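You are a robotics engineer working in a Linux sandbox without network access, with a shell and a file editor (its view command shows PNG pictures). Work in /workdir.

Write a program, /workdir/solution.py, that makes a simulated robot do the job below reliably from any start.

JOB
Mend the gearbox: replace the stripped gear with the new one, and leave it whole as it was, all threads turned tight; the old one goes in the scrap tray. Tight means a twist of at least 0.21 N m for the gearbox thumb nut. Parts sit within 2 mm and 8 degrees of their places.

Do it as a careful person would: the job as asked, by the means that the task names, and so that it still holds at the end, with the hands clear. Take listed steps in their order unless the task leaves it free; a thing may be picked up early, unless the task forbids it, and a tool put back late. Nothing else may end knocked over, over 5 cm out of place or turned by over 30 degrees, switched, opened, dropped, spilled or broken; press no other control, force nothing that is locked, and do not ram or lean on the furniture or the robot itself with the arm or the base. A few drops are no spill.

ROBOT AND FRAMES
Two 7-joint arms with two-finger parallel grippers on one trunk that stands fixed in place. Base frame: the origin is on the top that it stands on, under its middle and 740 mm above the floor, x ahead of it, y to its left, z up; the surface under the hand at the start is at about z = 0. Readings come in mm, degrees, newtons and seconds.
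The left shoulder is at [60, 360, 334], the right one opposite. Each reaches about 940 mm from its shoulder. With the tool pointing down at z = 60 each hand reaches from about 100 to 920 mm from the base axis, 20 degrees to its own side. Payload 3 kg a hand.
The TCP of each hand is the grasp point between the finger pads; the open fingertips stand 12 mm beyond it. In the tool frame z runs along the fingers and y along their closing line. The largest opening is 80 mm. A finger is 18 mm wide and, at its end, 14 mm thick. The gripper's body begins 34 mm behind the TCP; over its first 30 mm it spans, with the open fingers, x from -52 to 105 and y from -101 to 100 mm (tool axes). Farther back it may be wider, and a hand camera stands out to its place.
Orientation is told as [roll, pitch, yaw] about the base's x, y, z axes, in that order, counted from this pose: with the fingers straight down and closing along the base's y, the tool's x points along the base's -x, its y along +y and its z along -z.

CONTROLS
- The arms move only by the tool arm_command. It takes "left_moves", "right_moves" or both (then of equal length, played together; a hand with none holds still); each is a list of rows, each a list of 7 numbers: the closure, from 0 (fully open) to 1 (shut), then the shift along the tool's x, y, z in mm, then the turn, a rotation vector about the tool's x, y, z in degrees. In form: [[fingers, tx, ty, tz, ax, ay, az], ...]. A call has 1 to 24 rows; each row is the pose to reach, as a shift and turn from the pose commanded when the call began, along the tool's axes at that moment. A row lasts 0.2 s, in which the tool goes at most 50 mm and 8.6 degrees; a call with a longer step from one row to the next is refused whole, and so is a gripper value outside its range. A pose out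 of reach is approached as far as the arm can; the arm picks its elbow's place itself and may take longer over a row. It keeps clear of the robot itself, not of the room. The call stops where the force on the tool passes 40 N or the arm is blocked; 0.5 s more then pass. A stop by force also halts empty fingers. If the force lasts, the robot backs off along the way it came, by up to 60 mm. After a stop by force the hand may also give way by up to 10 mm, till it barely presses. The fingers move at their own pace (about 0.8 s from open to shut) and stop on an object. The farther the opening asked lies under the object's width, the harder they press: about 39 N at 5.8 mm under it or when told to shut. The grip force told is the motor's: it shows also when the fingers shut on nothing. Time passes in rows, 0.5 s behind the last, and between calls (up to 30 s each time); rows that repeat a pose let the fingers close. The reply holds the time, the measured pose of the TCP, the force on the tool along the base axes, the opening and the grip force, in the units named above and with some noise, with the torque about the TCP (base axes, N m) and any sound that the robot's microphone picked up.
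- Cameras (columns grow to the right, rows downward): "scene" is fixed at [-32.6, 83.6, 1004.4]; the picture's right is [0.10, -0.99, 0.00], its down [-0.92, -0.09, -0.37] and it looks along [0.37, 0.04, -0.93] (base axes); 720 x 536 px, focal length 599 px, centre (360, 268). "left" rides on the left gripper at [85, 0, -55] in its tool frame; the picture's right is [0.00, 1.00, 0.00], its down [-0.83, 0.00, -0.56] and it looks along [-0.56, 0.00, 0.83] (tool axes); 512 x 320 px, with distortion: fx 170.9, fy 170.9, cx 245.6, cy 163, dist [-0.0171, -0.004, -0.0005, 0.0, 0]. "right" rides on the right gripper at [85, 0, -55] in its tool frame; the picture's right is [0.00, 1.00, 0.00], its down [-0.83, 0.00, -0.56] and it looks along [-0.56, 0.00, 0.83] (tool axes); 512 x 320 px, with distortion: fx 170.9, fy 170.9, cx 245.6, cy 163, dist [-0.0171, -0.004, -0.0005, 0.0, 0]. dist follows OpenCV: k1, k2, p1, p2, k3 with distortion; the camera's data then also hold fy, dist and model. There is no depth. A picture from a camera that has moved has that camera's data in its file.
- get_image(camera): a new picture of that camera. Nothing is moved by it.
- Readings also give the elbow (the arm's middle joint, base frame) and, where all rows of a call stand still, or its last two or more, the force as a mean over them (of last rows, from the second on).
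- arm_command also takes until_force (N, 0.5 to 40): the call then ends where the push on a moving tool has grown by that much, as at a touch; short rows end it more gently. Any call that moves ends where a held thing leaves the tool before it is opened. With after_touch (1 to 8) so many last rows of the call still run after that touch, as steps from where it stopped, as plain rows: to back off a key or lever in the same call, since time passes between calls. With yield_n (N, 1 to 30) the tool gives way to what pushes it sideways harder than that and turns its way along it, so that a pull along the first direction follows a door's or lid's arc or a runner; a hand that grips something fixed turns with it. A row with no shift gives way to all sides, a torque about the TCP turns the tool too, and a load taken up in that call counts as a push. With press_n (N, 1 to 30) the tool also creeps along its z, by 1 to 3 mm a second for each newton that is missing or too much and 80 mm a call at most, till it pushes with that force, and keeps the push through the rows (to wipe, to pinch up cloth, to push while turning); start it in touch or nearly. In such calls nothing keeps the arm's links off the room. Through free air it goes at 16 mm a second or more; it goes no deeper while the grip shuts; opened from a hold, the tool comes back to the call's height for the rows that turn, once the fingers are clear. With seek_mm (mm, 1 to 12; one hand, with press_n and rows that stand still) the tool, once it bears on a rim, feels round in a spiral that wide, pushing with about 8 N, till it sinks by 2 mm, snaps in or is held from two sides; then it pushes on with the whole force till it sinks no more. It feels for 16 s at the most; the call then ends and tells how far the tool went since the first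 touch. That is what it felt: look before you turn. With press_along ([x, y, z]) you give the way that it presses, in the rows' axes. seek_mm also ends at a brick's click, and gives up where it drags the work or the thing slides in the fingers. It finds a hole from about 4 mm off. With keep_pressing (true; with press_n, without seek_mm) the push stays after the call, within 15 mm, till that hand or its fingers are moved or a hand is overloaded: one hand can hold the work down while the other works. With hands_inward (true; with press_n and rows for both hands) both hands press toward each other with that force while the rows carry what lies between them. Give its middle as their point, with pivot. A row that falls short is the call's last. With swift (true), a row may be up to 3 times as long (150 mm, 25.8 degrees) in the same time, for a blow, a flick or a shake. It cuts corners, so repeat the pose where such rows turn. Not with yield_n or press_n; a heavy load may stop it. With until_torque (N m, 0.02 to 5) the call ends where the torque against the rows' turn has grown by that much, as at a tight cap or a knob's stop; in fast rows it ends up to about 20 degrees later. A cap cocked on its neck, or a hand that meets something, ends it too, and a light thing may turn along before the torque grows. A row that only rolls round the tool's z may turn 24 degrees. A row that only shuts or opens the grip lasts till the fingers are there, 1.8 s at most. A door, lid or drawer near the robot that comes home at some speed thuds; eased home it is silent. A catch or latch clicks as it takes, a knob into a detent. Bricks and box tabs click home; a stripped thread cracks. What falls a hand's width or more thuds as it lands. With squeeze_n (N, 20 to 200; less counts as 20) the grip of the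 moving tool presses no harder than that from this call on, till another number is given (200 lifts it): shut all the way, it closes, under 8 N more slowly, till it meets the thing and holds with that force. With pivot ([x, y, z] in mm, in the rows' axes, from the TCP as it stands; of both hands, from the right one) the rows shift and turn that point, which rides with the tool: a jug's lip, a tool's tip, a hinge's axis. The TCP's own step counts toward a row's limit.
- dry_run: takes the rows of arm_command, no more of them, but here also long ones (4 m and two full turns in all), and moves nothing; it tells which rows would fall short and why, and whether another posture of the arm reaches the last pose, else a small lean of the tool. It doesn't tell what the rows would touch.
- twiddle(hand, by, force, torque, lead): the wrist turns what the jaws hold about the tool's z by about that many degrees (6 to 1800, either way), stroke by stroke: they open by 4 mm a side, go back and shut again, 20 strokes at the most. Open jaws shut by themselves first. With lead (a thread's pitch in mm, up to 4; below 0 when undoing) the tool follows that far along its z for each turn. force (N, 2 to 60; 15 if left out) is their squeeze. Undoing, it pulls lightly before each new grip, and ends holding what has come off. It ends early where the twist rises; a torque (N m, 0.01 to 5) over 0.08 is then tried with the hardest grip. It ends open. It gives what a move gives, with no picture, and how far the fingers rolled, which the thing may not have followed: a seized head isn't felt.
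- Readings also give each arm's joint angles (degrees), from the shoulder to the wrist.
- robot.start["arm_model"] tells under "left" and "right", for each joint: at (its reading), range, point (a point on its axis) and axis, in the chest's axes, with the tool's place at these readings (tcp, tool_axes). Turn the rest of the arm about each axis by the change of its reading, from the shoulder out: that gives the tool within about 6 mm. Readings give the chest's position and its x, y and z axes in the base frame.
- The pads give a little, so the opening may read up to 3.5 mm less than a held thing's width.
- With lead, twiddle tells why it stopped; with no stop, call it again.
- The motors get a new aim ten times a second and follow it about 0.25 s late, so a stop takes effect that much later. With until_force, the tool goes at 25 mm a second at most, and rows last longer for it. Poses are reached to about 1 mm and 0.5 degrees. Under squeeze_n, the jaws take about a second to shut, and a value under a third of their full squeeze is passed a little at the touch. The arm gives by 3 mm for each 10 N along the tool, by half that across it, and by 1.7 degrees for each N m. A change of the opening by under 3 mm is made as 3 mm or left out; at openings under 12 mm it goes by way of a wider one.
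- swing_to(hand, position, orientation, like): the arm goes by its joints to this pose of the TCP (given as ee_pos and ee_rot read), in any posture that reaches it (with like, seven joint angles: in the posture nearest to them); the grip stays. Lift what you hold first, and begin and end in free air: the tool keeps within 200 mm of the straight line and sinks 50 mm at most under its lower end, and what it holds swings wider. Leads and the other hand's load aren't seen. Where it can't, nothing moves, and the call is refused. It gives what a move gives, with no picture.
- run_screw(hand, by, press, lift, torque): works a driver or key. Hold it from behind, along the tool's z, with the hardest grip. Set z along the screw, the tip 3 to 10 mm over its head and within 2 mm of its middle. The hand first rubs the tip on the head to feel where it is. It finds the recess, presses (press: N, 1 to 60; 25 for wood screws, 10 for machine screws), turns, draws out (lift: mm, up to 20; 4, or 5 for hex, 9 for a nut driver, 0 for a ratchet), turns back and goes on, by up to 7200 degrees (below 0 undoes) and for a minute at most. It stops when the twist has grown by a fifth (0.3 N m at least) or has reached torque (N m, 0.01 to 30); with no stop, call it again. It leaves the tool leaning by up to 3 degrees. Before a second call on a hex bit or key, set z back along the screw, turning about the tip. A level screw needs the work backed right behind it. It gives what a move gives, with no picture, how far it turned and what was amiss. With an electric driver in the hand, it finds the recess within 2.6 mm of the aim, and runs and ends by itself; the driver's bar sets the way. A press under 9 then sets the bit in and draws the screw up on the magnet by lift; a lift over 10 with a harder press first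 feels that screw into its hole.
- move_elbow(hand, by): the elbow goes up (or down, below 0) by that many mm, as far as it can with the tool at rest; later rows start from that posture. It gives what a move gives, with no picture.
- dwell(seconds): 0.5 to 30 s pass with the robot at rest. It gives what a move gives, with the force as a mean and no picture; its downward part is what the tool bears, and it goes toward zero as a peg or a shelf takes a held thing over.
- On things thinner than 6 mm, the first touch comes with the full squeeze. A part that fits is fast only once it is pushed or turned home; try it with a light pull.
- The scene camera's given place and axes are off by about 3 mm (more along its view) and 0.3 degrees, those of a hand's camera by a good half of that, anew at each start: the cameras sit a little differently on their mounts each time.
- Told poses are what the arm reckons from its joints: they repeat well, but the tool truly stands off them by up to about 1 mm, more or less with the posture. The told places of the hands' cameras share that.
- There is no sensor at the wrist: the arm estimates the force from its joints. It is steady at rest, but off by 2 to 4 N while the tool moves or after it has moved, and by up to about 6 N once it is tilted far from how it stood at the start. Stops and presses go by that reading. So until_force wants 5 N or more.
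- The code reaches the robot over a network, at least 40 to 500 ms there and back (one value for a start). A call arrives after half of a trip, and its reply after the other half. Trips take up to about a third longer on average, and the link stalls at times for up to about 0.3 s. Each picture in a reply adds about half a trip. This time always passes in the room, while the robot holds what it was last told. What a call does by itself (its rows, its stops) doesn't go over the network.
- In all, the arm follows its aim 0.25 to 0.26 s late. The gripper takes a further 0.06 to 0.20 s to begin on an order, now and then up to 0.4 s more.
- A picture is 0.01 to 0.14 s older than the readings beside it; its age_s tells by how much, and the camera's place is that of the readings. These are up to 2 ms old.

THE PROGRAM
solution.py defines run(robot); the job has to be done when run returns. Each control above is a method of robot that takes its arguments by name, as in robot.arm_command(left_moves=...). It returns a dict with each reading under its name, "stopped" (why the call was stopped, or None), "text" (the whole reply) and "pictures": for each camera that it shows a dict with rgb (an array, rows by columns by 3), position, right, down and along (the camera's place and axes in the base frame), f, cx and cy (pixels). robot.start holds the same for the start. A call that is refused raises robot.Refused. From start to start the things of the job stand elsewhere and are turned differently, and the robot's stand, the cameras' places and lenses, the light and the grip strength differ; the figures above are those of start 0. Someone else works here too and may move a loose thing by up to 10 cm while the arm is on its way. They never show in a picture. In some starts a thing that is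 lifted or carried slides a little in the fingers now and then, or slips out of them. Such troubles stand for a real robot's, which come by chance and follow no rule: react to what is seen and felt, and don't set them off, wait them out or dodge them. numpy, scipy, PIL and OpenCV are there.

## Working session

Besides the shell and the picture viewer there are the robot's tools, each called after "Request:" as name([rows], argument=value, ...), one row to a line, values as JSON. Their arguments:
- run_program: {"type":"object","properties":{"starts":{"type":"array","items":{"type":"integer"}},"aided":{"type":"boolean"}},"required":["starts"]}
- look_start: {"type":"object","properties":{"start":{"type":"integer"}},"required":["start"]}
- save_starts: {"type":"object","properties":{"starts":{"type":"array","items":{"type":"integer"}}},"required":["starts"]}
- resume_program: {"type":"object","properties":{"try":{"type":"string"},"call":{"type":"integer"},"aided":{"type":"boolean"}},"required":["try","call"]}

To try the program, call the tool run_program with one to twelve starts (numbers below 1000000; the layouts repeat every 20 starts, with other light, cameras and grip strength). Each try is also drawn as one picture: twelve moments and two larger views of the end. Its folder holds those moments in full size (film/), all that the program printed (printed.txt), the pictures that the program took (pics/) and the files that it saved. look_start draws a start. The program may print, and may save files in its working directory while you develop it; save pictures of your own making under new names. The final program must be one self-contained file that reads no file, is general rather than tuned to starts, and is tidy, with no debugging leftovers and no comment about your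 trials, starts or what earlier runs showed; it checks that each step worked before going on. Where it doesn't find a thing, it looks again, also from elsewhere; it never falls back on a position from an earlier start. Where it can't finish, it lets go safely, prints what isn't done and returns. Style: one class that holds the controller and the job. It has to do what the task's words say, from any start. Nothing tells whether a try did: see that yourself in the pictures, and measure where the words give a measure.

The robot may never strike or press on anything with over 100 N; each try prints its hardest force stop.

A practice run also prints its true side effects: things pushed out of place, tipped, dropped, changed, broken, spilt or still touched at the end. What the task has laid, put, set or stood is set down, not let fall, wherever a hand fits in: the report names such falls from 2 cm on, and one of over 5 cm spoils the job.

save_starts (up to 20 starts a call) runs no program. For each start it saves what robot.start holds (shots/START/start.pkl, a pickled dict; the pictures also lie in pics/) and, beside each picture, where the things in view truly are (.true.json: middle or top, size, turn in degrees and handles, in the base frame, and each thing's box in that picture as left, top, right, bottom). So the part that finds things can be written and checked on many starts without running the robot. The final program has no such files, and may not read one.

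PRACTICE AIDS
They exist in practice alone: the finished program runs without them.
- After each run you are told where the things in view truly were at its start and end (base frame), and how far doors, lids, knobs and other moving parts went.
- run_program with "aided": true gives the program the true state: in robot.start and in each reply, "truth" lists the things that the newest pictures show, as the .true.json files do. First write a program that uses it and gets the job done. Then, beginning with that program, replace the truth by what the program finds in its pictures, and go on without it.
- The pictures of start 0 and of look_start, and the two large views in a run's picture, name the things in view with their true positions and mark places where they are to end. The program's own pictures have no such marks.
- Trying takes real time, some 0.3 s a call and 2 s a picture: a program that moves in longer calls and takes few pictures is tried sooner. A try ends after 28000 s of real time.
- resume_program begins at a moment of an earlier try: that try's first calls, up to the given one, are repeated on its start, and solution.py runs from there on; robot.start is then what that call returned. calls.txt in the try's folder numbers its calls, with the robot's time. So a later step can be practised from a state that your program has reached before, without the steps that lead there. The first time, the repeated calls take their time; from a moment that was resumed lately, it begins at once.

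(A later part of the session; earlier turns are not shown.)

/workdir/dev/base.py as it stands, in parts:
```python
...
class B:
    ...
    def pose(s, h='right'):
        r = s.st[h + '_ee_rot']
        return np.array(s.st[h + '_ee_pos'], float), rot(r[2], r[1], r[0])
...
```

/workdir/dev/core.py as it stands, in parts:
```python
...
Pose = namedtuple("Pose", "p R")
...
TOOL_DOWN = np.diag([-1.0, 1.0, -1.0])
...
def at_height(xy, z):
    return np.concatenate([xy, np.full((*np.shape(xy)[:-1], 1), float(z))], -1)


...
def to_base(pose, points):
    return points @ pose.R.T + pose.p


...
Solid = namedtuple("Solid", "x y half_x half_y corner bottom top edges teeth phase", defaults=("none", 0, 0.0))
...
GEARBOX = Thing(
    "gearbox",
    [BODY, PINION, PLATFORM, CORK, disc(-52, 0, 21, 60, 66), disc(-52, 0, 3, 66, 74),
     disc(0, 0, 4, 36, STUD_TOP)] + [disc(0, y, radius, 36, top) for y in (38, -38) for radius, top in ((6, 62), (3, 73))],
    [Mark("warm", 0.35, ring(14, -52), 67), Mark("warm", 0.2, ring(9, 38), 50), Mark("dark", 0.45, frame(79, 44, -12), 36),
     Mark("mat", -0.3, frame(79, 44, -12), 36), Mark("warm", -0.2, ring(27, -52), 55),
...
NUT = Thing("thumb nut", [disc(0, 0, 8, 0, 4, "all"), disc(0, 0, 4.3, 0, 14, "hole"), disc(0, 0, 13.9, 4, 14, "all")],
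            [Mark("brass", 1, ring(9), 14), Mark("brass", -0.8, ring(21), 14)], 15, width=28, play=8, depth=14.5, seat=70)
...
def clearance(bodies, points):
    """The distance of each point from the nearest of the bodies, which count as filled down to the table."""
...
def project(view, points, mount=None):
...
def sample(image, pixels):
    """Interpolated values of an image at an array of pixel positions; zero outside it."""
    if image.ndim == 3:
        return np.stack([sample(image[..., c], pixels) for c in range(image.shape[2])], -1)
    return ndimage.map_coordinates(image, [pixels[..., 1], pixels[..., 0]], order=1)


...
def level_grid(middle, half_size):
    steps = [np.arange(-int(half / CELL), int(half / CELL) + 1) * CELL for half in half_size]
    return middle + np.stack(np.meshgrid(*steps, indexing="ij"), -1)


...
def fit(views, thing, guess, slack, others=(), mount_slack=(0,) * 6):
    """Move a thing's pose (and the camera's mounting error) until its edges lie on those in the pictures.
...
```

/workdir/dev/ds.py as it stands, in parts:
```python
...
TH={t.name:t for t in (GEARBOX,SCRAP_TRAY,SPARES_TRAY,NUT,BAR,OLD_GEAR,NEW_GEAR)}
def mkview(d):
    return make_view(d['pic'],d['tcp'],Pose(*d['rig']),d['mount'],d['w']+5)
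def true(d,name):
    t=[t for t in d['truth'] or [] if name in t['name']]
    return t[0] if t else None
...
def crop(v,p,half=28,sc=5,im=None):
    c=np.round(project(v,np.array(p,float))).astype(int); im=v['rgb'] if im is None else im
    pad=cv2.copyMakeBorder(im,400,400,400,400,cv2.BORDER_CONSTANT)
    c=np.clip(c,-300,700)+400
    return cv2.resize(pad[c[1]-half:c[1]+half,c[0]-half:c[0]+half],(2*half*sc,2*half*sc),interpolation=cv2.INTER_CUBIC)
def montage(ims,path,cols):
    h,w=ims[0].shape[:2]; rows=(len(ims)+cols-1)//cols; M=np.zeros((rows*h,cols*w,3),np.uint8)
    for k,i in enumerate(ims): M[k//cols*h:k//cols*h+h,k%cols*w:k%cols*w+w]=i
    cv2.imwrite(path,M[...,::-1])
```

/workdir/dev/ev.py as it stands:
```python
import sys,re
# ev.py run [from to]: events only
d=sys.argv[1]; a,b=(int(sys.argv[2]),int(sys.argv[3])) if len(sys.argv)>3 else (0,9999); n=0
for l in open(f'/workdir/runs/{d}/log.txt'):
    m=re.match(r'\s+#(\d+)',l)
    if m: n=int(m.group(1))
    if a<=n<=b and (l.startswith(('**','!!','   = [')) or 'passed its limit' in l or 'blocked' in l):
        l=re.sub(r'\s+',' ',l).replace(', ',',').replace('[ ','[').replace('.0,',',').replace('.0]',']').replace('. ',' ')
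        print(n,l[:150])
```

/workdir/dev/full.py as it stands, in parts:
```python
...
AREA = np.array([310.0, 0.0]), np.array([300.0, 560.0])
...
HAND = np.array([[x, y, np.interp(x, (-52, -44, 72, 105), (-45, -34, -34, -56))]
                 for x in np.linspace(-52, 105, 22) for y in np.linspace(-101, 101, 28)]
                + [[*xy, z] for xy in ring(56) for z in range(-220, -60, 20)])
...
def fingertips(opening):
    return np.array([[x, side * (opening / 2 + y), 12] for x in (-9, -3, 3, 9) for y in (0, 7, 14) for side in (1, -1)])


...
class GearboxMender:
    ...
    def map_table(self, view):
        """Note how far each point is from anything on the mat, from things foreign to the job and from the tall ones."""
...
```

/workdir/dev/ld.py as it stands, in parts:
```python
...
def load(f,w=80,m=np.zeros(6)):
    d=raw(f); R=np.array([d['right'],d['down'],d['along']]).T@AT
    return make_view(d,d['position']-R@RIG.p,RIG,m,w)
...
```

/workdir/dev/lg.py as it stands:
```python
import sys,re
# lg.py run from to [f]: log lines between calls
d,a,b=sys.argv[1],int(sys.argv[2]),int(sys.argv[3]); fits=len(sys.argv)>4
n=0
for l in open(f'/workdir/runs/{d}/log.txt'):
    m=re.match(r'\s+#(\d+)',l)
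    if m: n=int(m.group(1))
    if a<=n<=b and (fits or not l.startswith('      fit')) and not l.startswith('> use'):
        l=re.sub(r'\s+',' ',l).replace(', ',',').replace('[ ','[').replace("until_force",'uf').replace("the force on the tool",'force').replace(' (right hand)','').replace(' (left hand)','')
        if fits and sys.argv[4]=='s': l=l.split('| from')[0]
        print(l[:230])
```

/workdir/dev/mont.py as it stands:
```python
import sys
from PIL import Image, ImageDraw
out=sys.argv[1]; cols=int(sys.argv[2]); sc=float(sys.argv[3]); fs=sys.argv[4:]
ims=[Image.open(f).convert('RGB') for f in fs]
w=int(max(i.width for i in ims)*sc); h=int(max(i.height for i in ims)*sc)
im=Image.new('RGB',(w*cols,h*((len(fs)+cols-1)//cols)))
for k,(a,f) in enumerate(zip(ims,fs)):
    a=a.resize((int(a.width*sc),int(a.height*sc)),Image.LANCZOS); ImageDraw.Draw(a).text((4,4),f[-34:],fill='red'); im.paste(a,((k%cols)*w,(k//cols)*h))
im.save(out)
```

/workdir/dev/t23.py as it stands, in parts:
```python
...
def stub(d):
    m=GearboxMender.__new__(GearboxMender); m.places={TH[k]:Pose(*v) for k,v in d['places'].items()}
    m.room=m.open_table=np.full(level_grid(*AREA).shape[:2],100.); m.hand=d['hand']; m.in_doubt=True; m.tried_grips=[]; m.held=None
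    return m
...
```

Request:
run_program(starts=[0,3,5,13], aided=true)

```text
start 0: the program ran to its end; ended at 604 s after 237 calls; force stops 8, the hardest at 51 N; side effects: none; picture: runs/019_start0/film.png
truly, at the start (base frame, mm): gearbox body middle [255.0, 50.0, 42.0], turned -90.0 degrees; camera platform middle [255.0, 10.0, 57.0], turned -90.0 degrees; new gear middle [250.0, -165.0, 15.0], turned -90.0 degrees; bridge bar middle [255.0, 62.0, 66.0], turned -90.0 degrees; gearbox thumb nut middle [255.0, 62.0, 77.0], turned -90.0 degrees; stripped gear middle [257.0, 62.0, 51.0], turned -90.0 degrees; pan scrap top [299.0, 325.0, 4.0], turned -88.0 degrees; gearbox leaflet middle [566.0, 43.0, 133.0], turned -90.0 degrees; spares tray middle [285.0, -190.0, 6.0], turned -90.0 degrees; scrap tray middle [299.0, 325.0, 15.0], turned -88.0 degrees
truly, at the end (base frame, mm): gearbox body middle [255.0, 50.0, 42.0], turned -90.0 degrees; camera platform middle [255.0, 10.0, 57.0], turned -92.0 degrees; bridge bar middle [255.0, 62.0, 66.0], turned -90.0 degrees; gearbox thumb nut middle [220.0, 110.0, 52.0], turned 96.0 degrees; stripped gear middle [257.0, 62.0, 51.0], turned -88.0 degrees; pan scrap top [299.0, 325.0, 4.0], turned -88.0 degrees; scrap tray middle [299.0, 325.0, 15.0], turned -88.0 degrees
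Trying again: the thumb nut has slipped out of the fingers.
Trying again: the fingers met something beside the thumb nut.
Trying again: the hand cannot be set in place.
Trying again: the hand did not get where it was sent.
Trying again: the hand did not get where it was sent.
Trying again: the hand did not get where it was sent.
Trying again: the hand did not get where it was sent.
Trying again: the hand did not get where it was sent.
Trying again: the thumb nut is not to be seen.
Trying again: the fingers met something beside the thumb nut.
Trying again: the fingers met something beside the thumb nut.
Trying again: the hand cannot be set in place.
Trying again: the hand did not get where it was sent.
Trying again: the hand did not get where it was sent.
Trying again: the hand did not get where it was sent.
Trying again: the hand did not get where it was sent.
Trying again: the thumb nut is not to be seen.
ABORT the hand did not get where it was sent
t 603.7 calls 237 emax 387.0 twists []

start 3: the program ran to its end; ended at 653 s after 242 calls; force stops 11, the hardest at 49 N; side effects: pan leaflet is still touched; picture: runs/019_start3/film.png
truly, at the start (base frame, mm): gearbox body middle [200.0, 1.0, 42.0], turned -105.0 degrees; camera platform middle [189.0, -37.0, 57.0], turned -105.0 degrees; new gear middle [250.0, -265.0, 15.0], turned -90.0 degrees; bridge bar middle [203.0, 13.0, 66.0], turned -105.0 degrees; gearbox thumb nut middle [203.0, 13.0, 77.0], turned -105.0 degrees; stripped gear middle [204.0, 12.0, 51.0], turned -105.0 degrees; pan scrap top [286.0, 199.0, 4.0], turned -96.0 degrees; gearbox leaflet middle [538.0, 5.0, 133.0], turned -95.0 degrees; scrap tray middle [286.0, 199.0, 15.0], turned -96.0 degrees
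truly, at the end (base frame, mm): gearbox body middle [200.0, 1.0, 42.0], turned -105.0 degrees; camera platform middle [189.0, -37.0, 57.0], turned -105.0 degrees; new gear middle [250.0, -265.0, 15.0], turned -90.0 degrees; bridge bar middle [202.0, 13.0, 66.0], turned -105.0 degrees; gearbox thumb nut middle [126.0, -26.0, 14.0], turned 125.0 degrees; stripped gear middle [204.0, 12.0, 51.0], turned -105.0 degrees; pan scrap top [286.0, 199.0, 4.0], turned -96.0 degrees; gearbox leaflet middle [619.0, -160.0, 144.0], turned -89.0 degrees; spares tray middle [284.0, -290.0, 6.0], turned -90.0 degrees
Trying again: the thumb nut has slipped out of the fingers.
Trying again: the hand did not get where it was sent.
Trying again: the hand did not get where it was sent.
Trying again: the hand did not get where it was sent.
Trying again: the hand did not get where it was sent.
Trying again: the hand did not get where it was sent.
Trying again: the hand did not get where it was sent.
Trying again: the hand did not get where it was sent.
Trying again: the hand did not get where it was sent.
Trying again: the hand did not get where it was sent.
Trying again: the hand did not get where it was sent.
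Trying again: the hand did not get where it was sent.
Trying again: the hand did not get where it was sent.
Trying again: the hand did not get where it was sent.
Trying again: the hand did not get where it was sent.
Trying again: the hand did not get where it was sent.
Trying again: the hand did not get where it was sent.
ABORT the hand did not get where it was sent
t 653.1 calls 242 emax 425.9 twists []

start 5: the program ran to its end; ended at 778 s after 307 calls; force stops 0; side effects: pan bridge is still touched; picture: runs/019_start5/film.png
truly, at the start (base frame, mm): gearbox body middle [305.0, 0.0, 42.0], turned -90.0 degrees; camera platform middle [305.0, -40.0, 57.0], turned -90.0 degrees; new gear middle [300.0, -215.0, 15.0], turned -90.0 degrees; bridge bar middle [305.0, 12.0, 66.0], turned -90.0 degrees; gearbox thumb nut middle [305.0, 12.0, 77.0], turned -90.0 degrees; stripped gear middle [307.0, 12.0, 51.0], turned -90.0 degrees; pan scrap top [365.0, 228.0, 4.0], turned -90.0 degrees; gearbox leaflet middle [575.0, 66.0, 133.0], turned -82.0 degrees; scrap tray middle [365.0, 228.0, 15.0], turned -90.0 degrees; spares tray middle [335.0, -240.0, 6.0], turned -90.0 degrees
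truly, at the end (base frame, mm): gearbox body middle [305.0, 0.0, 42.0], turned -90.0 degrees; camera platform middle [305.0, -40.0, 57.0], turned -91.0 degrees; new gear middle [300.0, -215.0, 15.0], turned -90.0 degrees; bridge bar middle [276.0, 30.0, 59.0], turned 173.0 degrees; gearbox thumb nut middle [158.0, 116.0, 7.0], turned 99.0 degrees; stripped gear middle [306.0, 12.0, 51.0], turned -90.0 degrees; pan scrap top [365.0, 228.0, 4.0], turned -90.0 degrees; scrap tray middle [365.0, 228.0, 15.0], turned -90.0 degrees; spares tray middle [335.0, -240.0, 6.0], turned -90.0 degrees; gearbox leaflet middle [575.0, 66.0, 133.0], turned -82.0 degrees
Trying again: the thumb nut has slipped out of the fingers.
Trying again: the bridge bar has slipped out of the fingers.
Trying again: the fingers met something beside the bridge bar.
Trying again: the fingers met something beside the bridge bar.
Trying again: the fingers met something beside the bridge bar.
Trying again: the fingers met something beside the bridge bar.
Trying again: the fingers met something beside the bridge bar.
Trying again: the fingers met something beside the bridge bar.
Trying again: the fingers met something beside the bridge bar.
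Trying again: the fingers met something beside the bridge bar.
Trying again: the fingers met something beside the bridge bar.
Trying again: the fingers met something beside the bridge bar.
Trying again: the fingers met something beside the bridge bar.
Trying again: the fingers met something beside the bridge bar.
Trying again: the fingers met something beside the bridge bar.
Trying again: the fingers met something beside the bridge bar.
Trying again: the fingers met something beside the bridge bar.
ABORT the fingers met something beside the bridge bar
t 778.0 calls 307 emax 359.2 twists []

start 13: the program ran to its end; ended at 700 s after 306 calls; force stops 1, the hardest at 47 N; side effects: pan body is still touched; picture: runs/019_start13/film.png
truly, at the start (base frame, mm): gearbox body middle [284.0, -69.0, 42.0], turned -137.0 degrees; camera platform middle [255.0, -96.0, 57.0], turned -137.0 degrees; new gear middle [343.0, -334.0, 15.0], turned -85.0 degrees; bridge bar middle [292.0, -60.0, 66.0], turned -137.0 degrees; gearbox thumb nut middle [292.0, -60.0, 77.0], turned -137.0 degrees; stripped gear middle [294.0, -61.0, 51.0], turned -137.0 degrees; pan scrap top [391.0, 138.0, 4.0], turned -64.0 degrees; gearbox leaflet middle [620.0, -110.0, 133.0], turned -89.0 degrees; spares tray middle [380.0, -356.0, 6.0], turned -85.0 degrees; scrap tray middle [391.0, 138.0, 15.0], turned -64.0 degrees
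truly, at the end (base frame, mm): gearbox body middle [284.0, -68.0, 42.0], turned -137.0 degrees; camera platform middle [255.0, -96.0, 57.0], turned -136.0 degrees; new gear middle [343.0, -334.0, 15.0], turned -85.0 degrees; bridge bar middle [309.0, -89.0, 61.0], turned 122.0 degrees; gearbox thumb nut middle [269.0, 118.0, 7.0], turned 173.0 degrees; stripped gear middle [294.0, -61.0, 51.0], turned -137.0 degrees; scrap tray middle [391.0, 138.0, 15.0], turned -64.0 degrees; spares tray middle [380.0, -356.0, 6.0], turned -85.0 degrees; gearbox leaflet middle [620.0, -110.0, 133.0], turned -89.0 degrees
Trying again: the thumb nut has slipped out of the fingers.
Trying again: the bridge bar has slipped out of the fingers.
Trying again: the fingers met something beside the bridge bar.
Trying again: the fingers met something beside the bridge bar.
Trying again: the fingers met something beside the bridge bar.
Trying again: the fingers met something beside the bridge bar.
Trying again: the fingers met something beside the bridge bar.
Trying again: the fingers met something beside the bridge bar.
Trying again: the fingers met something beside the bridge bar.
Trying again: the fingers met something beside the bridge bar.
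Trying again: the fingers met something beside the bridge bar.
Trying again: the fingers met something beside the bridge bar.
Trying again: the fingers met something beside the bridge bar.
Trying again: the fingers met something beside the bridge bar.
Trying again: the fingers met something beside the bridge bar.
Trying again: the fingers met something beside the bridge bar.
Trying again: the fingers met something beside the bridge bar.
ABORT the fingers met something beside the bridge bar
t 699.5 calls 306 emax 358.1 twists []
```

```bash
cd /workdir/dev; python ev.py 019_start0 40 130 | cut -c1-125; echo; python ev.py 019_start3 40 130| cut -c1-125; echo; python ev.py 019_start5 40 175| cut -c1-125; echo; python ev.py 019_start13 40 150| cut -c1-125
```

```text
49 ** DROP thumb nut [-16.9 30.6] 20 
52 !! MISHAP the thumb nut has slipped out of the fingers 
59  = [228.3 111.6 51.7] yaw -149.0 tilt 91.2 mid [221.4 111 51.6] TRUE [([221,111,52],90)] 
59  = [218.3 110.7 55.4] turn -78 lean [-16 0.] w 28 bonus -230 strain 27 of 100 
64 !! MISHAP the fingers met something beside the thumb nut 
70  = [228.6 111.1 52.4] yaw -146.9 tilt 93.6 mid [221.7 110.4 52 ] TRUE [([221,111,52],90)] 
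70  = [218.6 110.1 55.7] turn 102 lean [16 0.] w 28 bonus -235 strain 50 of 100 
77 !! MISHAP the hand cannot be set in place 
78 !! MISHAP the hand did not get where it was sent 
90  #90 t198 l n9 [619.7 426.2 118 ] [-0.9,-2,45.2] F [-1.9,-0.3,-0.6] Tz -0.01 w 80.0 Ey 359 stopped in row 9 (left hand): t
90 !! MISHAP the hand did not get where it was sent 
95  #95 t212 l n9 [617.4 469.4 117.3] [-0.6,-1.7,47.3] F [-2,1.6,-0.7] Tz -0.03 w 80.0 Ey 354 stopped in row 8 (left hand): t
95 !! MISHAP the hand did not get where it was sent 
100  #100 t227 l n9 [619.6 520.2 119.1] [-0.5,-0.7,44.5] F [-2.9,0.2,0] Tz 0.06 w 80.0 Ey 351 stopped in row 7 (left hand): t
100 !! MISHAP the hand did not get where it was sent 
103  #103 t237 l n10 [336.2 5.5 174.6] [-3.1,-1.4,-41.9] F [1,1.8,2] Tz -0.06 w 79.8 Ey 303 stopped in row 8 (left hand): the
103 !! MISHAP the hand did not get where it was sent 

52 ** DROP thumb nut [-12.9 16.5] 20 
55 !! MISHAP the thumb nut has slipped out of the fingers 
68  = [132.8 -22.2 15 ] yaw -148.2 tilt 94.0 mid [127.1 -26.2 14.5] TRUE [([126,-26,14],90)] 
68  = [126.7 -26.1 18.5] turn 34 lean [4 -4.] w 14 bonus -260 strain 3 of 84 
71 !! MISHAP the hand did not get where it was sent 
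77  = [132.9 -22.3 15.1] yaw -154.6 tilt 93.1 mid [127.2 -26.4 14.8] TRUE [([126,-26,14],90)] 
77  = [125.6 -24.4 18.7] turn 33 lean [39.9 -3.1] w 14 bonus -260 strain 34 of 86 
80 !! MISHAP the hand did not get where it was sent 
86  = [132.8 -22.5 14.5] yaw -154.0 tilt 93.3 mid [127 -26.5 14 ] TRUE [([126,-26,14],90)] 
86  = [124.5 -28.3 17.8] turn 124 lean [16 0.] w 28 bonus -235 strain 95 of 86 
90 !! MISHAP the hand did not get where it was sent 
96  = [133 -22.8 15.6] yaw -148.0 tilt 93.1 mid [127.3 -26.9 15.2] TRUE [([126,-26,14],90)] 
96  = [127 -26.8 19.2] turn 34 lean [4 -3.1] w 14 bonus -260 strain 3 of 86 
99  #99 t251 r n16 {'until_force': 14} [126.8 -27.4 49.4] [-2.9,3.9,124.8] F [0.3,-0.2,2.7] Tz -0.05 w 27.8 Ey -219 stopped i
99 !! MISHAP the hand did not get where it was sent 
105  = [132.4 -22.3 14.4] yaw -154.5 tilt 92.8 mid [126.6 -26.3 14.1] TRUE [([126,-26,14],90)] 
105  = [124.3 -27.9 17.9] turn -56 lean [-12 0.] w 28 bonus -242 strain 26 of 86 
108  #108 t276 r n16 {'until_force': 14} [123.6 -28.2 52 ] [-0.1,-11.8,34.6] F [-0.6,1,2.4] Tz -0.1 w 41.9 Ey -208 stopped in
108 !! MISHAP the hand did not get where it was sent 
114  = [133 -22.5 14.9] yaw -159.5 tilt 93.6 mid [127.2 -26.6 14.5] TRUE [([126,-26,14],90)] 
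114  = [125.6 -24.6 18.4] turn 33 lean [39.9 -3.6] w 14 bonus -260 strain 35 of 84 
117 !! MISHAP the hand did not get where it was sent 
123  = [131.9 -22.8 13.9] yaw -167.5 tilt 89.1 mid [126.1 -26.8 14 ] TRUE [([126,-26,14],90)] 
123  = [123.8 -28.4 18 ] turn -56 lean [-12 0.] w 28 bonus -234 strain 26 of 86 
126 !! MISHAP the hand did not get where it was sent 

52 ** DROP thumb nut [2.7 -0.6] 0 
55 !! MISHAP the thumb nut has slipped out of the fingers 
68  = [476.5 -9.1 14.3] yaw 56.9 tilt 85.1 mid [475.1 -2.3 14.9] TRUE [([474,1,14],90)] 
68  = [474.1 -2.8 18.7] turn -42 lean [-15.9 4.9] w 14 bonus -260 strain 84 of 82 
76  = [170 140 17.9] turn 90 lean [0 24.] w 14 bonus -201 strain 29 of 5520 
88  = [157.3 116 1.1] yaw -120.7 tilt 2.4 mid [157.5 116.1 8.1] TRUE [([158,116,7],0)] 
90  = [304.9 11.8 64.4] yaw 90.3 tilt 0.0 mid [304.9 11.8 68.4] TRUE [([305,12,66],0)] 
90  = [304.9 11.8 76.4] turn -68 lean [-0 0.] w 26 bonus 150 strain 5 of 2 
99 ** DROP bridge bar [-14.1 22.5] 50 
102 !! MISHAP the bridge bar has slipped out of the fingers 
115  = [273.1 26.1 58.3] yaw -178.7 tilt 68.6 mid [276.7 26.9 59.8] TRUE [([276,27,59],112)] 
115  = [275.2 27.1 63.5] turn 27 lean [7.4 -21.4] w 8 bonus -260 strain 31 of 48 
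120 !! MISHAP the fingers met something beside the bridge bar 
127  = [272.8 25.8 58.9] yaw -178.5 tilt 68.5 mid [276.4 26.5 60.4] TRUE [([276,27,59],112)] 
127  = [274.8 27 64 ] turn 27 lean [11.2 -21.5] w 8 bonus -260 strain 23 of 48 
132 !! MISHAP the fingers met something beside the bridge bar 
139  = [272.8 26 58.5] yaw -178.6 tilt 68.3 mid [276.5 26.7 60 ] TRUE [([276,27,59],112)] 
139  = [275.2 25.6 63.6] turn 31 lean [-11.1 -21.7] w 8 bonus -260 strain 137 of 48 
144 !! MISHAP the fingers met something beside the bridge bar 
151  = [272.8 26.2 58.8] yaw -178.3 tilt 68.3 mid [276.5 26.9 60.3] TRUE [([276,27,59],112)] 
151  = [274.8 29 63.3] turn 22 lean [33.1 -21.7] w 8 bonus -260 strain 50 of 48 
157 !! MISHAP the fingers met something beside the bridge bar 
164  = [273 26.5 58.7] yaw -178.1 tilt 67.7 mid [276.7 27.2 60.2] TRUE [([277,27,59],113)] 
164  = [275 27.7 63.9] turn 27 lean [11.1 -22.3] w 8 bonus -260 strain 24 of 48 
170 !! MISHAP the fingers met something beside the bridge bar 

47 ** DROP thumb nut [-17 47.4] 20 
50 !! MISHAP the thumb nut has slipped out of the fingers 
63  = [303.9 8.3 33.5] yaw -175.3 tilt 0.5 mid [303.8 8.3 40.5] TRUE [([304,8,45],180)] 
63  = [303.8 9.1 49.1] turn 21 lean [12 0.] w 28 bonus -104 strain 3 of 624 
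71  = [270 120 18.3] turn -3 lean [12 0.] w 27 bonus 9 strain 0 of 1680 
77  = [268.9 116.1 0.2] yaw 165.0 tilt 1.2 mid [269 116.2 7.2] TRUE [([269,118,7],180)] 
79  = [292.8 -60.1 62.2] yaw 43.3 tilt 0.0 mid [292.8 -60.1 66.2] TRUE [([293,-60,66],0)] 
79  = [292.8 -60.1 74.2] turn -111 lean [0 0.] w 26 bonus 150 strain 108 of 2 
87 ** DROP bridge bar [2.1 -3.7] 0 
90 !! MISHAP the bridge bar has slipped out of the fingers 
103  = [312.8 -88.6 60.1] yaw 153.9 tilt 77.5 mid [309 -87.7 61 ] TRUE [([309,-88,61],103)] 
103  = [309.5 -89 64.8] turn 17 lean [-15.6 12.5] w 8 bonus -260 strain 27 of 50 
108 !! MISHAP the fingers met something beside the bridge bar 
115  = [312.7 -88.7 60 ] yaw 154.0 tilt 77.4 mid [308.9 -87.8 60.9] TRUE [([309,-88,61],103)] 
115  = [310 -86.4 64.5] turn 21 lean [23.4 12.6] w 8 bonus -260 strain 1 of 50 
123 !! MISHAP the fingers met something beside the bridge bar 
130  = [312.8 -88.8 60.3] yaw 154.1 tilt 77.5 mid [309 -88 61.1] TRUE [([309,-88,61],103)] 
130  = [309.5 -89.2 64.9] turn 17 lean [-15.6 12.5] w 8 bonus -260 strain 26 of 50 
136 !! MISHAP the fingers met something beside the bridge bar 
143  = [312.9 -88.6 60 ] yaw 154.2 tilt 77.3 mid [309.1 -87.8 60.9] TRUE [([309,-88,61],103)] 
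143  = [310.2 -86.4 64.4] turn 21 lean [23.4 12.7] w 8 bonus -260 strain 1 of 50 
148 !! MISHAP the fingers met something beside the bridge bar 
```

```bash
cd /workdir/dev && python lg.py 019_start5 116 120 | cut -c1-170; python lg.py 019_start0 60 64 | cut -c1-170;  python lg.py 019_start0 71 90 | grep -v look| cut -c1-200; python lg.py 019_start3 69 71 | cut -c1-260; python lg.py 019_start3 97 99 | cut -c1-260
python - <<'E'
from ds import *
L=lambda r,n: pickle.load(open(f'/workdir/runs/019_start{r}/look{n:03d}.pkl','rb'))
ims=[]
for r,n,name in ((0,59,'nut'),(5,115,'bar'),(13,103,'bar'),(13,63,'nut')):
    for k in (4,2,0):
        d=L(r,n-k); ims.append(crop(mkview(d),true(L(r,n),name)['centre'],60 if (r,n)!=(13,63) else 30,3 if (r,n)!=(13,63) else 6))
montage(ims,'/tmp/a.png',3)
E
```

```text
 #116 t298 r n1 [297.1 26.6 119.7] [0.0,0.4,3.0] F [-1.1,-0.1,-0.4] Tz 0.05 w 22.0 Ey -267 
 #117 t302 r n13 [275. 27.2 119.7] [-21.8,7.6,98.8] F [-0.1,-0.3,-0.3] Tz 0.25 w 22.0 Ey -263 
 #118 t304 r n7 {'uf': 14} [275.9 27.3 88.6] [-21.7,7.6,98.6] F [-2.0,0.4,2.8] Tz 0.18 w 22.0 Ey -244 
 #119 t305 r n1 [274.7 27.1 88.4] [-21.4,7.2,98.7] F [-1.0,0.2,-0.9] Tz 0.16 w 22.0 Ey -245 
 #120 t306 r n11 {'uf': 8} [274.6 27. 85.7] [-21.3,7.2,98.7] F [-2.0,0.7,1.7] Tz 0.1 w 22.0 Ey -243 stopped in row 4: force changed by as much as was asked 
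!! MISHAP the fingers met something beside the bridge bar 
 #60 t133 r n1 [265.2 86.8 120.5] [0.0,0.3,9.8] F [0.1,-0.8,-0.8] Tz -0.11 w 42.1 Ey -229 
 #61 t134 r n3 [218.7 110.1 119.1] [0.1,-16.2,4.5] F [0.6,-0.1,1.0] Tz -0.1 w 42.1 Ey -217 
 #62 t136 r n8 {'uf': 14} [217.7 111.4 81. ] [0.1,-16.0,5.2] F [-0.6,-0.6,0.9] Tz 0.07 w 42.1 Ey -186 
 #63 t137 r n1 [218.5 110.6 80.1] [0.1,-16.0,4.6] F [-1.2,0.6,1.6] Tz 0.16 w 41.9 Ey -186 
 #64 t139 r n11 {'uf': 8} [218.1 111.4 67. ] [-0.2,-16.0,4.7] F [0.0,0.6,2.3] Tz 0.06 w 41.9 Ey -175 stopped in row 9: force changed by as much as was asked 
!! MISHAP the fingers met something beside the thumb nut 
> bring thumb nut gearbox 
> locate thumb nut 
 #71 t159 r n1 [253. 117. 120.4] [-0.1,0.2,12.3] F [-1.1,0.0,0.4] Tz -0.16 w 42.1 Ey -214 
 #72 t164 r n22 [218.8 110.4 119.4] [0.0,16.2,-174.3] F [0.4,-1.3,-0.5] Tz -0.05 w 42.1 Ey -226 
 #73 t166 r n8 {'uf': 14} [218.7 110.5 84. ] [0.2,16.2,-174.5] F [-0.9,-2.6,7.6] Tz 0.21 w 42.1 Ey -203 
 #74 t167 r n1 [218.8 110.5 83.7] [0.4,15.8,-174.4] F [1.7,-2.2,15.3] Tz 0.26 w 42.1 Ey -203 
 #75 t168 r n1 [218.8 110.5 83.7] [0.3,15.8,-174.4] F [1.6,-2.6,18.7] Tz 0.16 w 42.1 Ey -203 
 #76 t168 r n1 [218.5 110.7 83.6] [0.5,16.0,-173.9] F [1.9,-3.1,23.9] Tz 0.21 w 42.3 Ey -203 
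 #77 t169 r n1 [218.6 110.6 83.3] [0.2,16.0,-174.2] F [2.7,-1.6,28.5] Tz 0.25 w 42.1 Ey -203 
!! MISHAP the hand cannot be set in place 
> bring thumb nut gearbox 
> locate thumb nut 
 #78 t173 r n16 [231.6 133.1 109.5] [0.2,-1.1,82.1] F [-1.0,-0.4,0.7] Tz 0.03 w 42.1 Ey -208 
!! MISHAP the hand did not get where it was sent 
> bring thumb nut gearbox 
> locate thumb nut 
> survey thumb nut 
 #79 t176 r n14 [350.5 -50.7 329.8] [0.1,19.9,-0.1] F [0.7,-1.1,-1.0] Tz -0.04 w 42.1 Ey -349 
 #81 t181 r swing_to [539.8 -330.5 570.2] [-0.1,0.0,0.0] F [-1.0,-0.3,-0.3] Tz 0.05 w 42.1 Ey -357 
> calibrate 
 #82 t186 l n18 [289.5 65.3 120.3] [-0.3,-0.2,6.2] F [-1.5,-0.5,-1.9] Tz 0.04 w 80.0 Ey 300 
 #84 t188 l n10 [267.8 28.4 119.6] [0.0,0.2,-69.2] F [-1.4,0.5,0.5] Tz 0.04 w 80.0 Ey 291 
 #86 t191 l n10 [227.3 40.6 119.9] [-0.1,0.1,-143.6] F [0.3,1.1,-0.9] Tz 0.06 w 80.0 Ey 301 
 #88 t196 l n18 [637.3 416.1 117.8] [-0.1,0.5,-5.6] F [0.3,-1.9,0.6] Tz -0.04 w 80.0 Ey 375 
 #90 t198 l n9 [619.7 426.2 118. ] [-0.9,-2.0,45.2] F [-1.9,-0.3,-0.6] Tz -0.01 w 80.0 Ey 359 stopped in row 9: force passed its limit at 40 N (the readings are from after the stop) 
!! MISHAP the hand did not get where it was sent 
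> bring thumb nut gearbox 
> locate thumb nut 
> survey thumb nut 
 #69 t158 r n1 [194.7 5.8 119.2] [-0.2,0.3,20.0] F [-0.3,0.2,0.5] Tz -0.07 w 28.2 Ey -284 
 #70 t162 r n14 [127.2 -26.4 119.9] [-4.2,3.9,125.1] F [0.4,0.7,0.1] Tz -0.12 w 28.2 Ey -315 
 #71 t166 r n16 {'uf': 14} [127.3 -25.7 49.1] [-4.2,3.9,124.8] F [0.9,-0.9,0.9] Tz -0.06 w 28.2 Ey -235 stopped in row 16: force changed by as much as was asked 
!! MISHAP the hand did not get where it was sent 
> bring thumb nut gearbox 
> locate thumb nut 
 #97 t244 r n1 [197. 6.5 120.2] [-0.1,-0.1,19.7] F [-0.7,-0.1,0.1] Tz 0.06 w 28.2 Ey -286 
 #98 t247 r n14 [127.2 -26.7 119.9] [-3.3,4.1,124.7] F [0.9,-0.3,-0.2] Tz -0.09 w 28.2 Ey -334 
 #99 t251 r n16 {'uf': 14} [126.8 -27.4 49.4] [-2.9,3.9,124.8] F [0.3,-0.2,2.7] Tz -0.05 w 27.8 Ey -219 stopped in row 16: force passed its limit at 40 N (the readings are from after the stop) 
!! MISHAP the hand did not get where it was sent 
> bring thumb nut gearbox 
> locate thumb nut 
```

View /tmp/a.png

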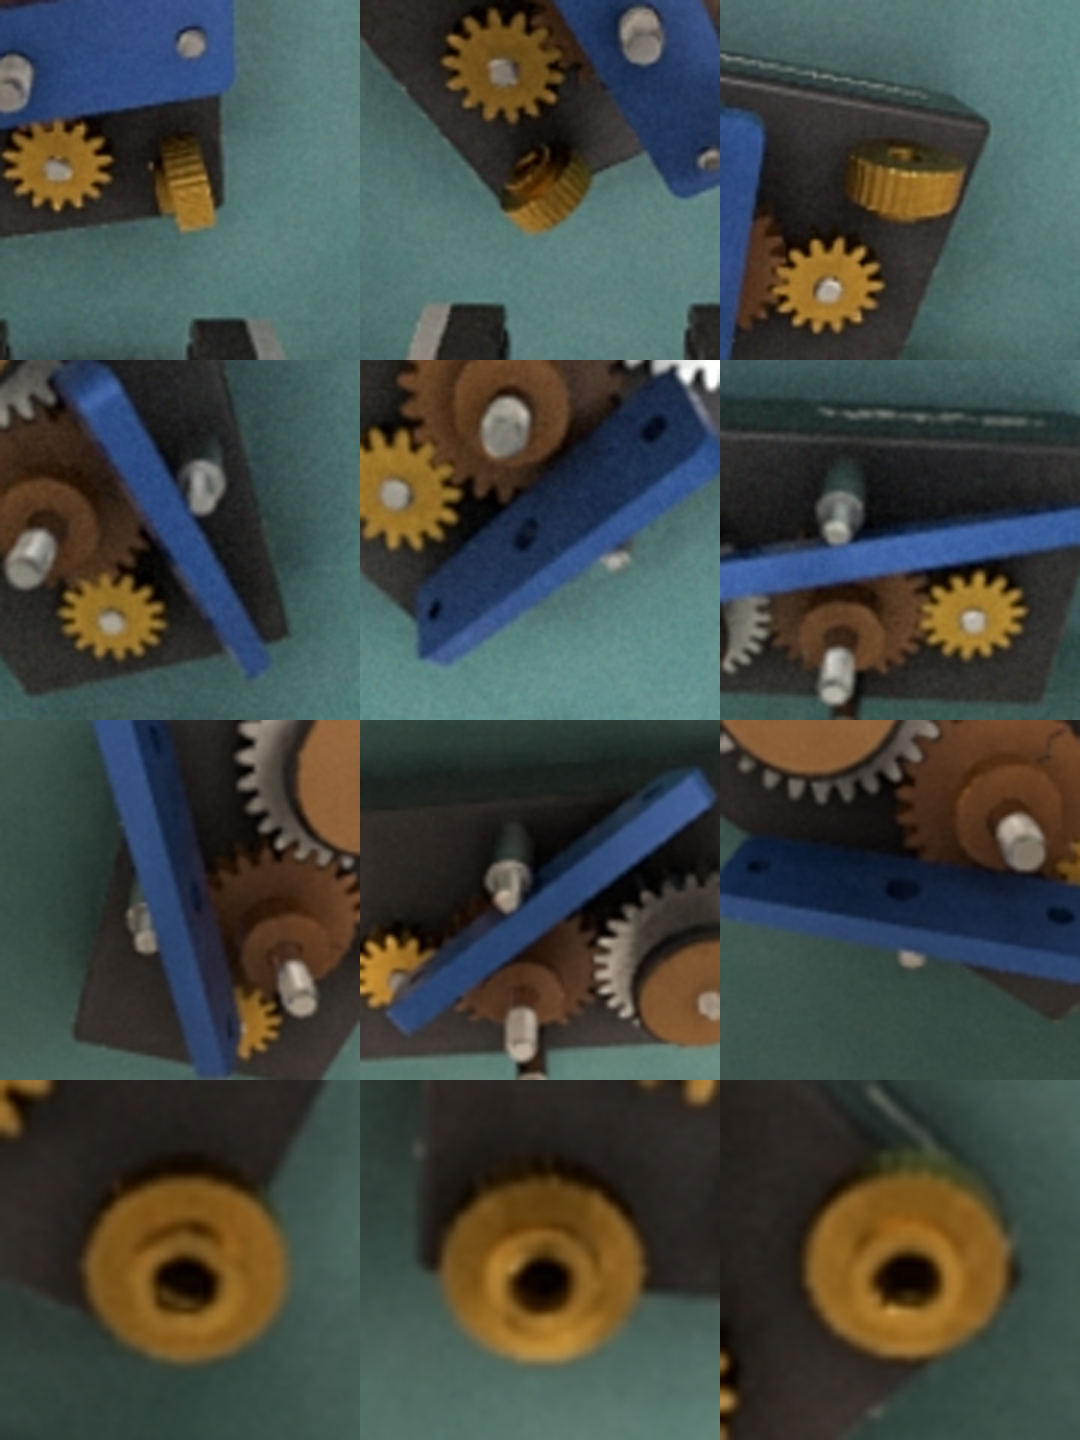

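```bash
cd /workdir/dev && python t23.py -v 019_start13:63 && python - <<'E'
from ds import *
L=lambda r,n: pickle.load(open(f'/workdir/runs/019_start{r}/look{n:03d}.pkl','rb'))
for r,n in ((0,59),(5,115),(13,103)):
    ds=[L(r,n-k) for k in (4,2,0)]; views=[mkview(d) for d in ds]; P={k:Pose(*v) for k,v in ds[-1]['places'].items()}
    bodies=[(p,TH[k].solids) for k,p in P.items() if k!='gearbox']
    o=[]
    for top,hx,hy in ((36,85,50),(38,85,50),(37,85,50),(38,84,49),(40,84,49),(34,86,51)):
        G=replace(GEARBOX,solids=[Solid(-12,0,hx,hy,2,0,top,'far')]+GEARBOX.solids[1:])
        f=fit(views,G,P['gearbox'],(2,2,1,0,0,2),bodies); o.append(f'{top},{hx}: q{f.quality:.2f} z{f.pose.p[2]:.1f}')
    print(r,*o,sep=' | ')
d=L(0,80); v=mkview(d)
print([t for t in d['truth'] if 'body' in t['name']])
from t23 import stub
m=stub(d); m.room=m.open_table=-np.inf; m.map_table(v)
g=level_grid(*AREA); rgb=sample(v['rgb'],project(v,at_height(g,0))).astype(np.uint8)
a=rgb.copy(); a[m.open_table<0]//=2; a[m.room<0,0]=200
cv2.imwrite('/tmp/a.png',cv2.resize(np.concatenate([rgb,a],1),None,fx=1.6,fy=1.6)[...,::-1])
E
python lg.py 019_start0 79 81 s | cut -c1-100
```

```text
019_start13 thumb nut 63 T ([304.0, 8.0, 45.0], 180, -173.0) -> [303.8   8.3  40.5] tilt 1 ax 175 8s
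      sc 1.07 q 0.38 tilt 167->148 [304.9   9.2  49.1] low 35.8
      sc 1.07 q 0.41 tilt 142->126 [302.6   7.2  43.5] low 28.2
      sc 0.98 q 0.36 tilt 145->137 [302.    8.9  43.6] low 29.0
      sc 0.96 q 0.39 tilt 136->133 [305.1   7.7  43.6] low 28.7
      sc 0.95 q 0.81 tilt 30->1 [303.8   8.3  40.5] low 33.5
      sc 0.95 q 0.80 tilt 35->0 [303.8   8.3  40.5] low 33.5
      sc 0.93 q 0.78 tilt 45->0 [303.8   8.3  40.6] low 33.5
      sc 0.93 q 0.78 tilt 13->1 [303.8   8.3  40.5] low 33.5
      sc 0.92 q 0.38 tilt 44->27 [302.3   9.6  46.2] low 36.4
      sc 0.91 q 0.32 tilt 113->113 [304.8   4.4  50.5] low 34.9
0 | 36,85: q0.95 z0.4 | 38,85: q0.59 z-1.8 | 37,85: q0.79 z0.2 | 38,84: q0.87 z0.4 | 40,84: q0.62 z0.6 | 34,86: q0.90 z0.6
5 | 36,85: q0.86 z1.2 | 38,85: q0.61 z-0.8 | 37,85: q0.71 z0.8 | 38,84: q0.78 z1.0 | 40,84: q0.55 z-1.4 | 34,86: q0.80 z1.6
13 | 36,85: q0.95 z-0.3 | 38,85: q0.67 z-2.3 | 37,85: q0.82 z-1.2 | 38,84: q0.85 z-0.6 | 40,84: q0.64 z-2.7 | 34,86: q0.82 z0.2
[{'name': 'gearbox body', 'centre': [255.0, 50.0, 42.0], 'size': [170.0, 100.0, 83.0], 'yaw': -90.0, 'tilt': 0, 'foot_top_z': [0.0, 84.0]}]
 #79 t176 r n14 [350.5 -50.7 329.8] [0.1,19.9,-0.1] F [0.7,-1.1,-1.0] Tz -0.04 w 42.1 Ey -349 
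 #80 look right w 42.1 tcp [350.5,-50.7,329.8] 
 fit gearbox 1 q 0.65 [255.3 61.3 -0. ] yaw 89.5 tilt 0.0 
 fit thumb nut 1 q 0.42 [613.2 495. 3.2] yaw 0.0 tilt 0.4 
 fit thumb nut 1 q 0.44 [613.2 418. 2.1] yaw 0.0 tilt 0.4 
 #81 t181 r swing_to [539.8 -330.5 570.2] [-0.1,0.0,0.0] F [-1.0,-0.3,-0.3] Tz 0.05 w 42.1 Ey -357 
> calibrate 
```

View /tmp/a.png

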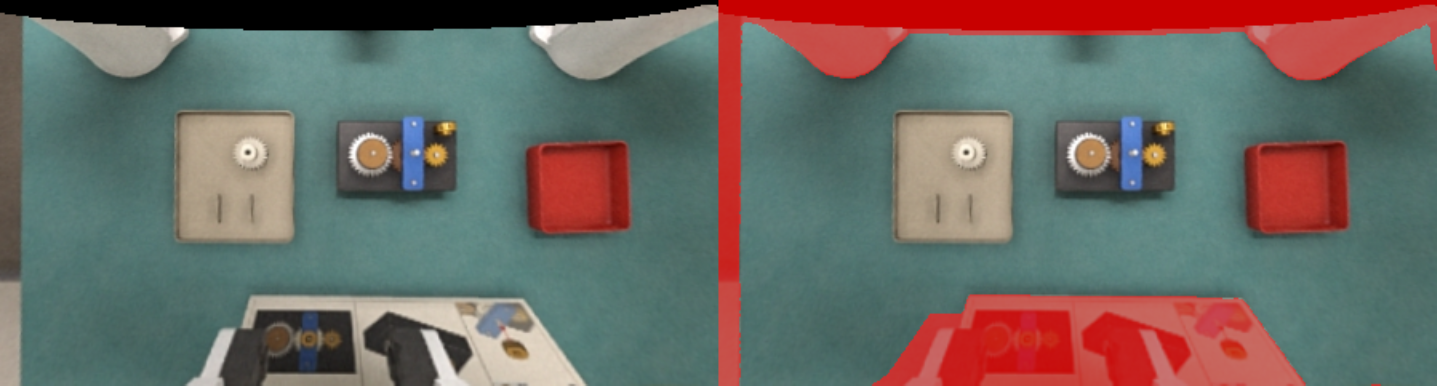

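```bash
cd /workdir && ls runs/019_start3/film | head -20 && python dev/mont.py /tmp/a.png 2 0.9 runs/019_start3/film/$(ls runs/019_start3/film | sed -n 5p) runs/019_start3/film/$(ls runs/019_start3/film | tail -1)
```

```text
00_0s.png
01_32s.png
02_54s.png
03_82s.png
04_105s.png
05_141s.png
06_184s.png
07_244s.png
08_302s.png
09_422s.png
10_532s.png
11_653s.png
```

View /tmp/a.png

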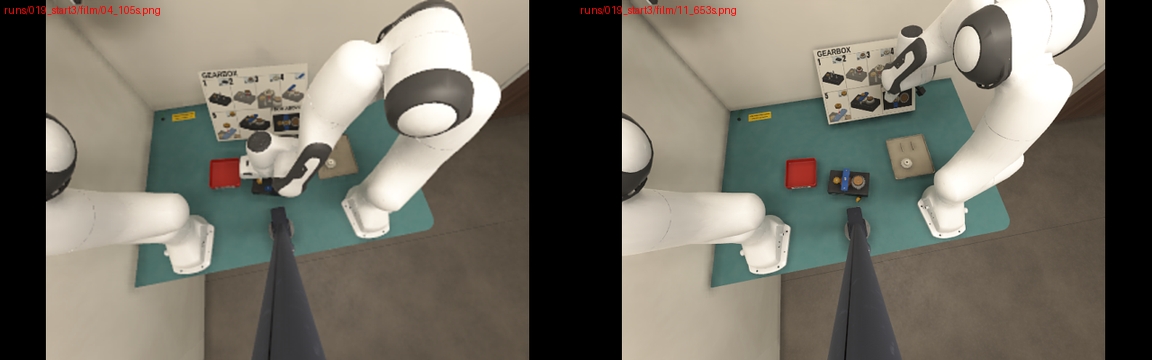

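```bash
cd /workdir/dev && python lg.py 019_start3 126 242 s | grep -E "survey|MISHAP|fit thumb nut 1 q ... *.*\[[3-9]|passed|^ = " | cut -c1-130 | sed -n 1,40p
```

```text
!! MISHAP the hand did not get where it was sent 
 = [133. -22.6 15.4] yaw -162.6 tilt 93.7 mid [127.3 -26.6 15. ] TRUE [([126.0,-26.0,14.0],90)] 
 = [126.9 -26.5 18.9] turn 34 lean [4. -3.7] w 14 bonus -260 strain 3 of 84 
 #135 t355 r n16 {'uf': 14} [126.9 -25.8 49.4] [-3.5,3.9,124.8] F [0.3,0.3,1.3] Tz -0.15 w 28.2 Ey -292 stopped in row 16: force p
!! MISHAP the hand did not get where it was sent 
 = [132.6 -22.4 14.2] yaw -163.8 tilt 93.5 mid [126.9 -26.4 13.8] TRUE [([126.0,-26.0,14.0],90)] 
 = [124.4 -28.2 17.5] turn 124 lean [16. 0.] w 28 bonus -235 strain 95 of 84 
 #145 t386 r n16 {'uf': 14} [125.2 -29.1 52.1] [0.2,16.0,-145.1] F [-0.5,0.7,6.2] Tz -0.14 w 42.2 Ey -198 stopped in row 16: force
!! MISHAP the hand did not get where it was sent 
 = [132.8 -22.5 14.8] yaw -168.8 tilt 93.6 mid [127. -26.5 14.4] TRUE [([126.0,-26.0,14.0],90)] 
 = [124.7 -28.1 18.2] turn -56 lean [-12. 0.] w 28 bonus -243 strain 27 of 84 
 #154 t412 r n16 {'uf': 14} [123.3 -29.3 51.8] [-0.6,-12.1,35.0] F [-0.5,5.0,0.9] Tz -0.15 w 41.6 Ey -207 stopped in row 16: force
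!! MISHAP the hand did not get where it was sent 
 #155 t412 r n11 [122.8 -29.6 51.7] [-0.5,-12.0,34.8] F [-0.7,2.1,3.5] Tz -0.2 w 41.9 Ey -207 stopped in row 1: force passed its l
!! MISHAP the hand did not get where it was sent 
> survey thumb nut 
 fit thumb nut 1 q 0.71 [613.5 326.1 3.7] yaw 0.0 tilt 0.6 
 #165 t436 l n18 [599.8 295.7 118.4] [-0.6,0.4,-25.1] F [-0.1,0.9,0.1] Tz 0.09 w 80.0 Ey 355 stopped in row 18: force passed its l
!! MISHAP the hand did not get where it was sent 
> survey thumb nut 
> survey thumb nut 
 fit thumb nut 1 q 0.43 [608.6 316. 2. ] yaw 0.0 tilt 0.3 
 fit thumb nut 1 q 0.45 [608.5 397.2 1.2] yaw 0.0 tilt 0.1 
 fit thumb nut 1 q 0.56 [606.3 352.6 2.5] yaw 0.0 tilt 0.4 
 #180 t473 l n9 [618.7 375.9 117.9] [-0.8,-1.6,46.5] F [0.7,-0.2,-1.2] Tz -0.04 w 80.0 Ey 387 stopped in row 9: force passed its l
!! MISHAP the hand did not get where it was sent 
> survey thumb nut 
 fit thumb nut 1 q 0.54 [413.7 -56.9 1.4] yaw 0.0 tilt 0.4 
 fit thumb nut 1 q 0.33 [447.2 -311.6 1. ] yaw -0.0 tilt 0.6 
> survey thumb nut 
 fit thumb nut 1 q 0.39 [414.4 -33.4 2.1] yaw 0.0 tilt 0.1 
 fit thumb nut 1 q 0.40 [439.3 -300.1 1.9] yaw 0.0 tilt 0.4 
 fit thumb nut 1 q 0.43 [606.8 315.6 2. ] yaw 0.0 tilt 0.2 
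 fit thumb nut 1 q 0.48 [604.1 394.9 1.6] yaw 0.0 tilt 0.1 
!! MISHAP the hand did not get where it was sent 
> survey thumb nut 
 fit thumb nut 1 q 0.47 [415.3 -59. 1.9] yaw 0.0 tilt 0.2 
 fit thumb nut 1 q 0.36 [447.4 -309.9 1.3] yaw 0.0 tilt 0.3 
 #196 t523 l n14 [430.1 -283.7 126.3] [-0.3,0.5,-66.5] F [0.3,0.0,-0.9] Tz -0.03 w 80.0 Ey 150 stopped in row 14: force passed its
!! MISHAP the hand did not get where it was sent 
```

```bash
cd /workdir/dev && python - <<'E'
from ds import *
from t23 import stub
d=pickle.load(open('/workdir/runs/019_start3/look068.pkl','rb')); m=stub(d)
for p,e in (([127.3,-25.7,49.1],[-4.2,3.9,124.8]),([125.2,-29.1,52.1],[0.2,16,-145.1]),([123.3,-29.3,51.8],[-.6,-12.1,35])):
    T=Pose(np.array(p),Rotation.from_euler('xyz',e,degrees=True).as_matrix()@TOOL_DOWN)
    H=to_base(T,HAND); c=clearance(m.bodies(NUT),H); k=c.argmin(); print(c.min(),HAND[k],H[k], 'fingers',clearance(m.bodies(NUT),to_base(T,fingertips(42))).min())
E
sed -n '69,72p;143,146p' ../runs/019_start3/calls.txt | cut -c1-300; python lg.py 019_start3 143 145 | cut -c1-200; python lg.py 019_start3 78 80 | cut -c1-200; python lg.py 019_start3 115 117 | cut -c1-200
```

```text
5.7257154724348 [ 15.3 -78.6 -34. ] [196.8   7.3  89.7] fingers 1.506274580397772
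20.307070324982718 [ 37.7  33.7 -34. ] [166.4 -41.3  95.3] fingers 1.1705973220894066
18.24593700461037 [-37.  -41.1 -34. ] [170.5 -46.1  93.2] fingers 1.4833128071323571
69 158.2 s arm_command
70 161.6 s arm_command
71 165.5 s arm_command
72 168.0 s arm_command
143 380.0 s arm_command
144 381.9 s arm_command
145 385.6 s arm_command
146 390.4 s arm_command
 #143 t380 r n22 [135.9 -22.8 119.3] [-3.3,11.6,-175.8] F [1.5,1.3,1.4] Tz -0.26 w 41.9 Ey -340 
 #144 t382 r n4 [124.2 -28.1 119.4] [0.0,16.0,-144.8] F [0.9,0.3,0.5] Tz -0.09 w 41.9 Ey -335 
 #145 t386 r n16 {'uf': 14} [125.2 -29.1 52.1] [0.2,16.0,-145.1] F [-0.5,0.7,6.2] Tz -0.14 w 42.2 Ey -198 stopped in row 16: force passed its limit at 40 N (the readings are from after the stop) 
!! MISHAP the hand did not get where it was sent 
> bring thumb nut gearbox 
> locate thumb nut 
 #78 t184 r n1 [196.6 6.5 119.8] [0.2,0.1,19.7] F [-0.9,-0.3,-0.3] Tz 0.0 w 28.2 Ey -284 
 #79 t189 r n16 [127.4 -23.8 119.8] [-5.0,38.2,119.9] F [0.3,0.5,0.8] Tz -0.31 w 28.2 Ey -241 right hand out of reach,approached as far as the arm can: row 16 (row 16: the arm would meet the robot's b
 #80 t192 r n16 {'uf': 14} [125.4 -23.5 76.4] [-4.4,38.8,121.5] F [0.3,0.5,2.4] Tz -0.22 w 28.2 Ey -210 right hand out of reach,approached as far as the arm can: row 10 (row 10: the arm would meet the
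!! MISHAP the hand did not get where it was sent 
> bring thumb nut gearbox 
> locate thumb nut 
 #115 t295 r n1 [195.5 5.8 119.5] [0.0,0.4,20.1] F [-1.1,0.1,-0.3] Tz -0.2 w 28.2 Ey -291 
 #116 t300 r n16 [126.1 -24. 120.1] [-4.8,40.0,121.7] F [0.1,1.1,0.6] Tz -0.31 w 28.2 Ey -237 
 #117 t302 r n16 {'uf': 14} [126. -24.3 76.4] [-4.8,40.1,122.3] F [0.1,0.7,1.0] Tz -0.19 w 28.2 Ey -208 right hand out of reach,approached as far as the arm can: row 10 (row 10: the arm would meet the
!! MISHAP the hand did not get where it was sent 
> bring thumb nut gearbox 
> locate thumb nut 
```

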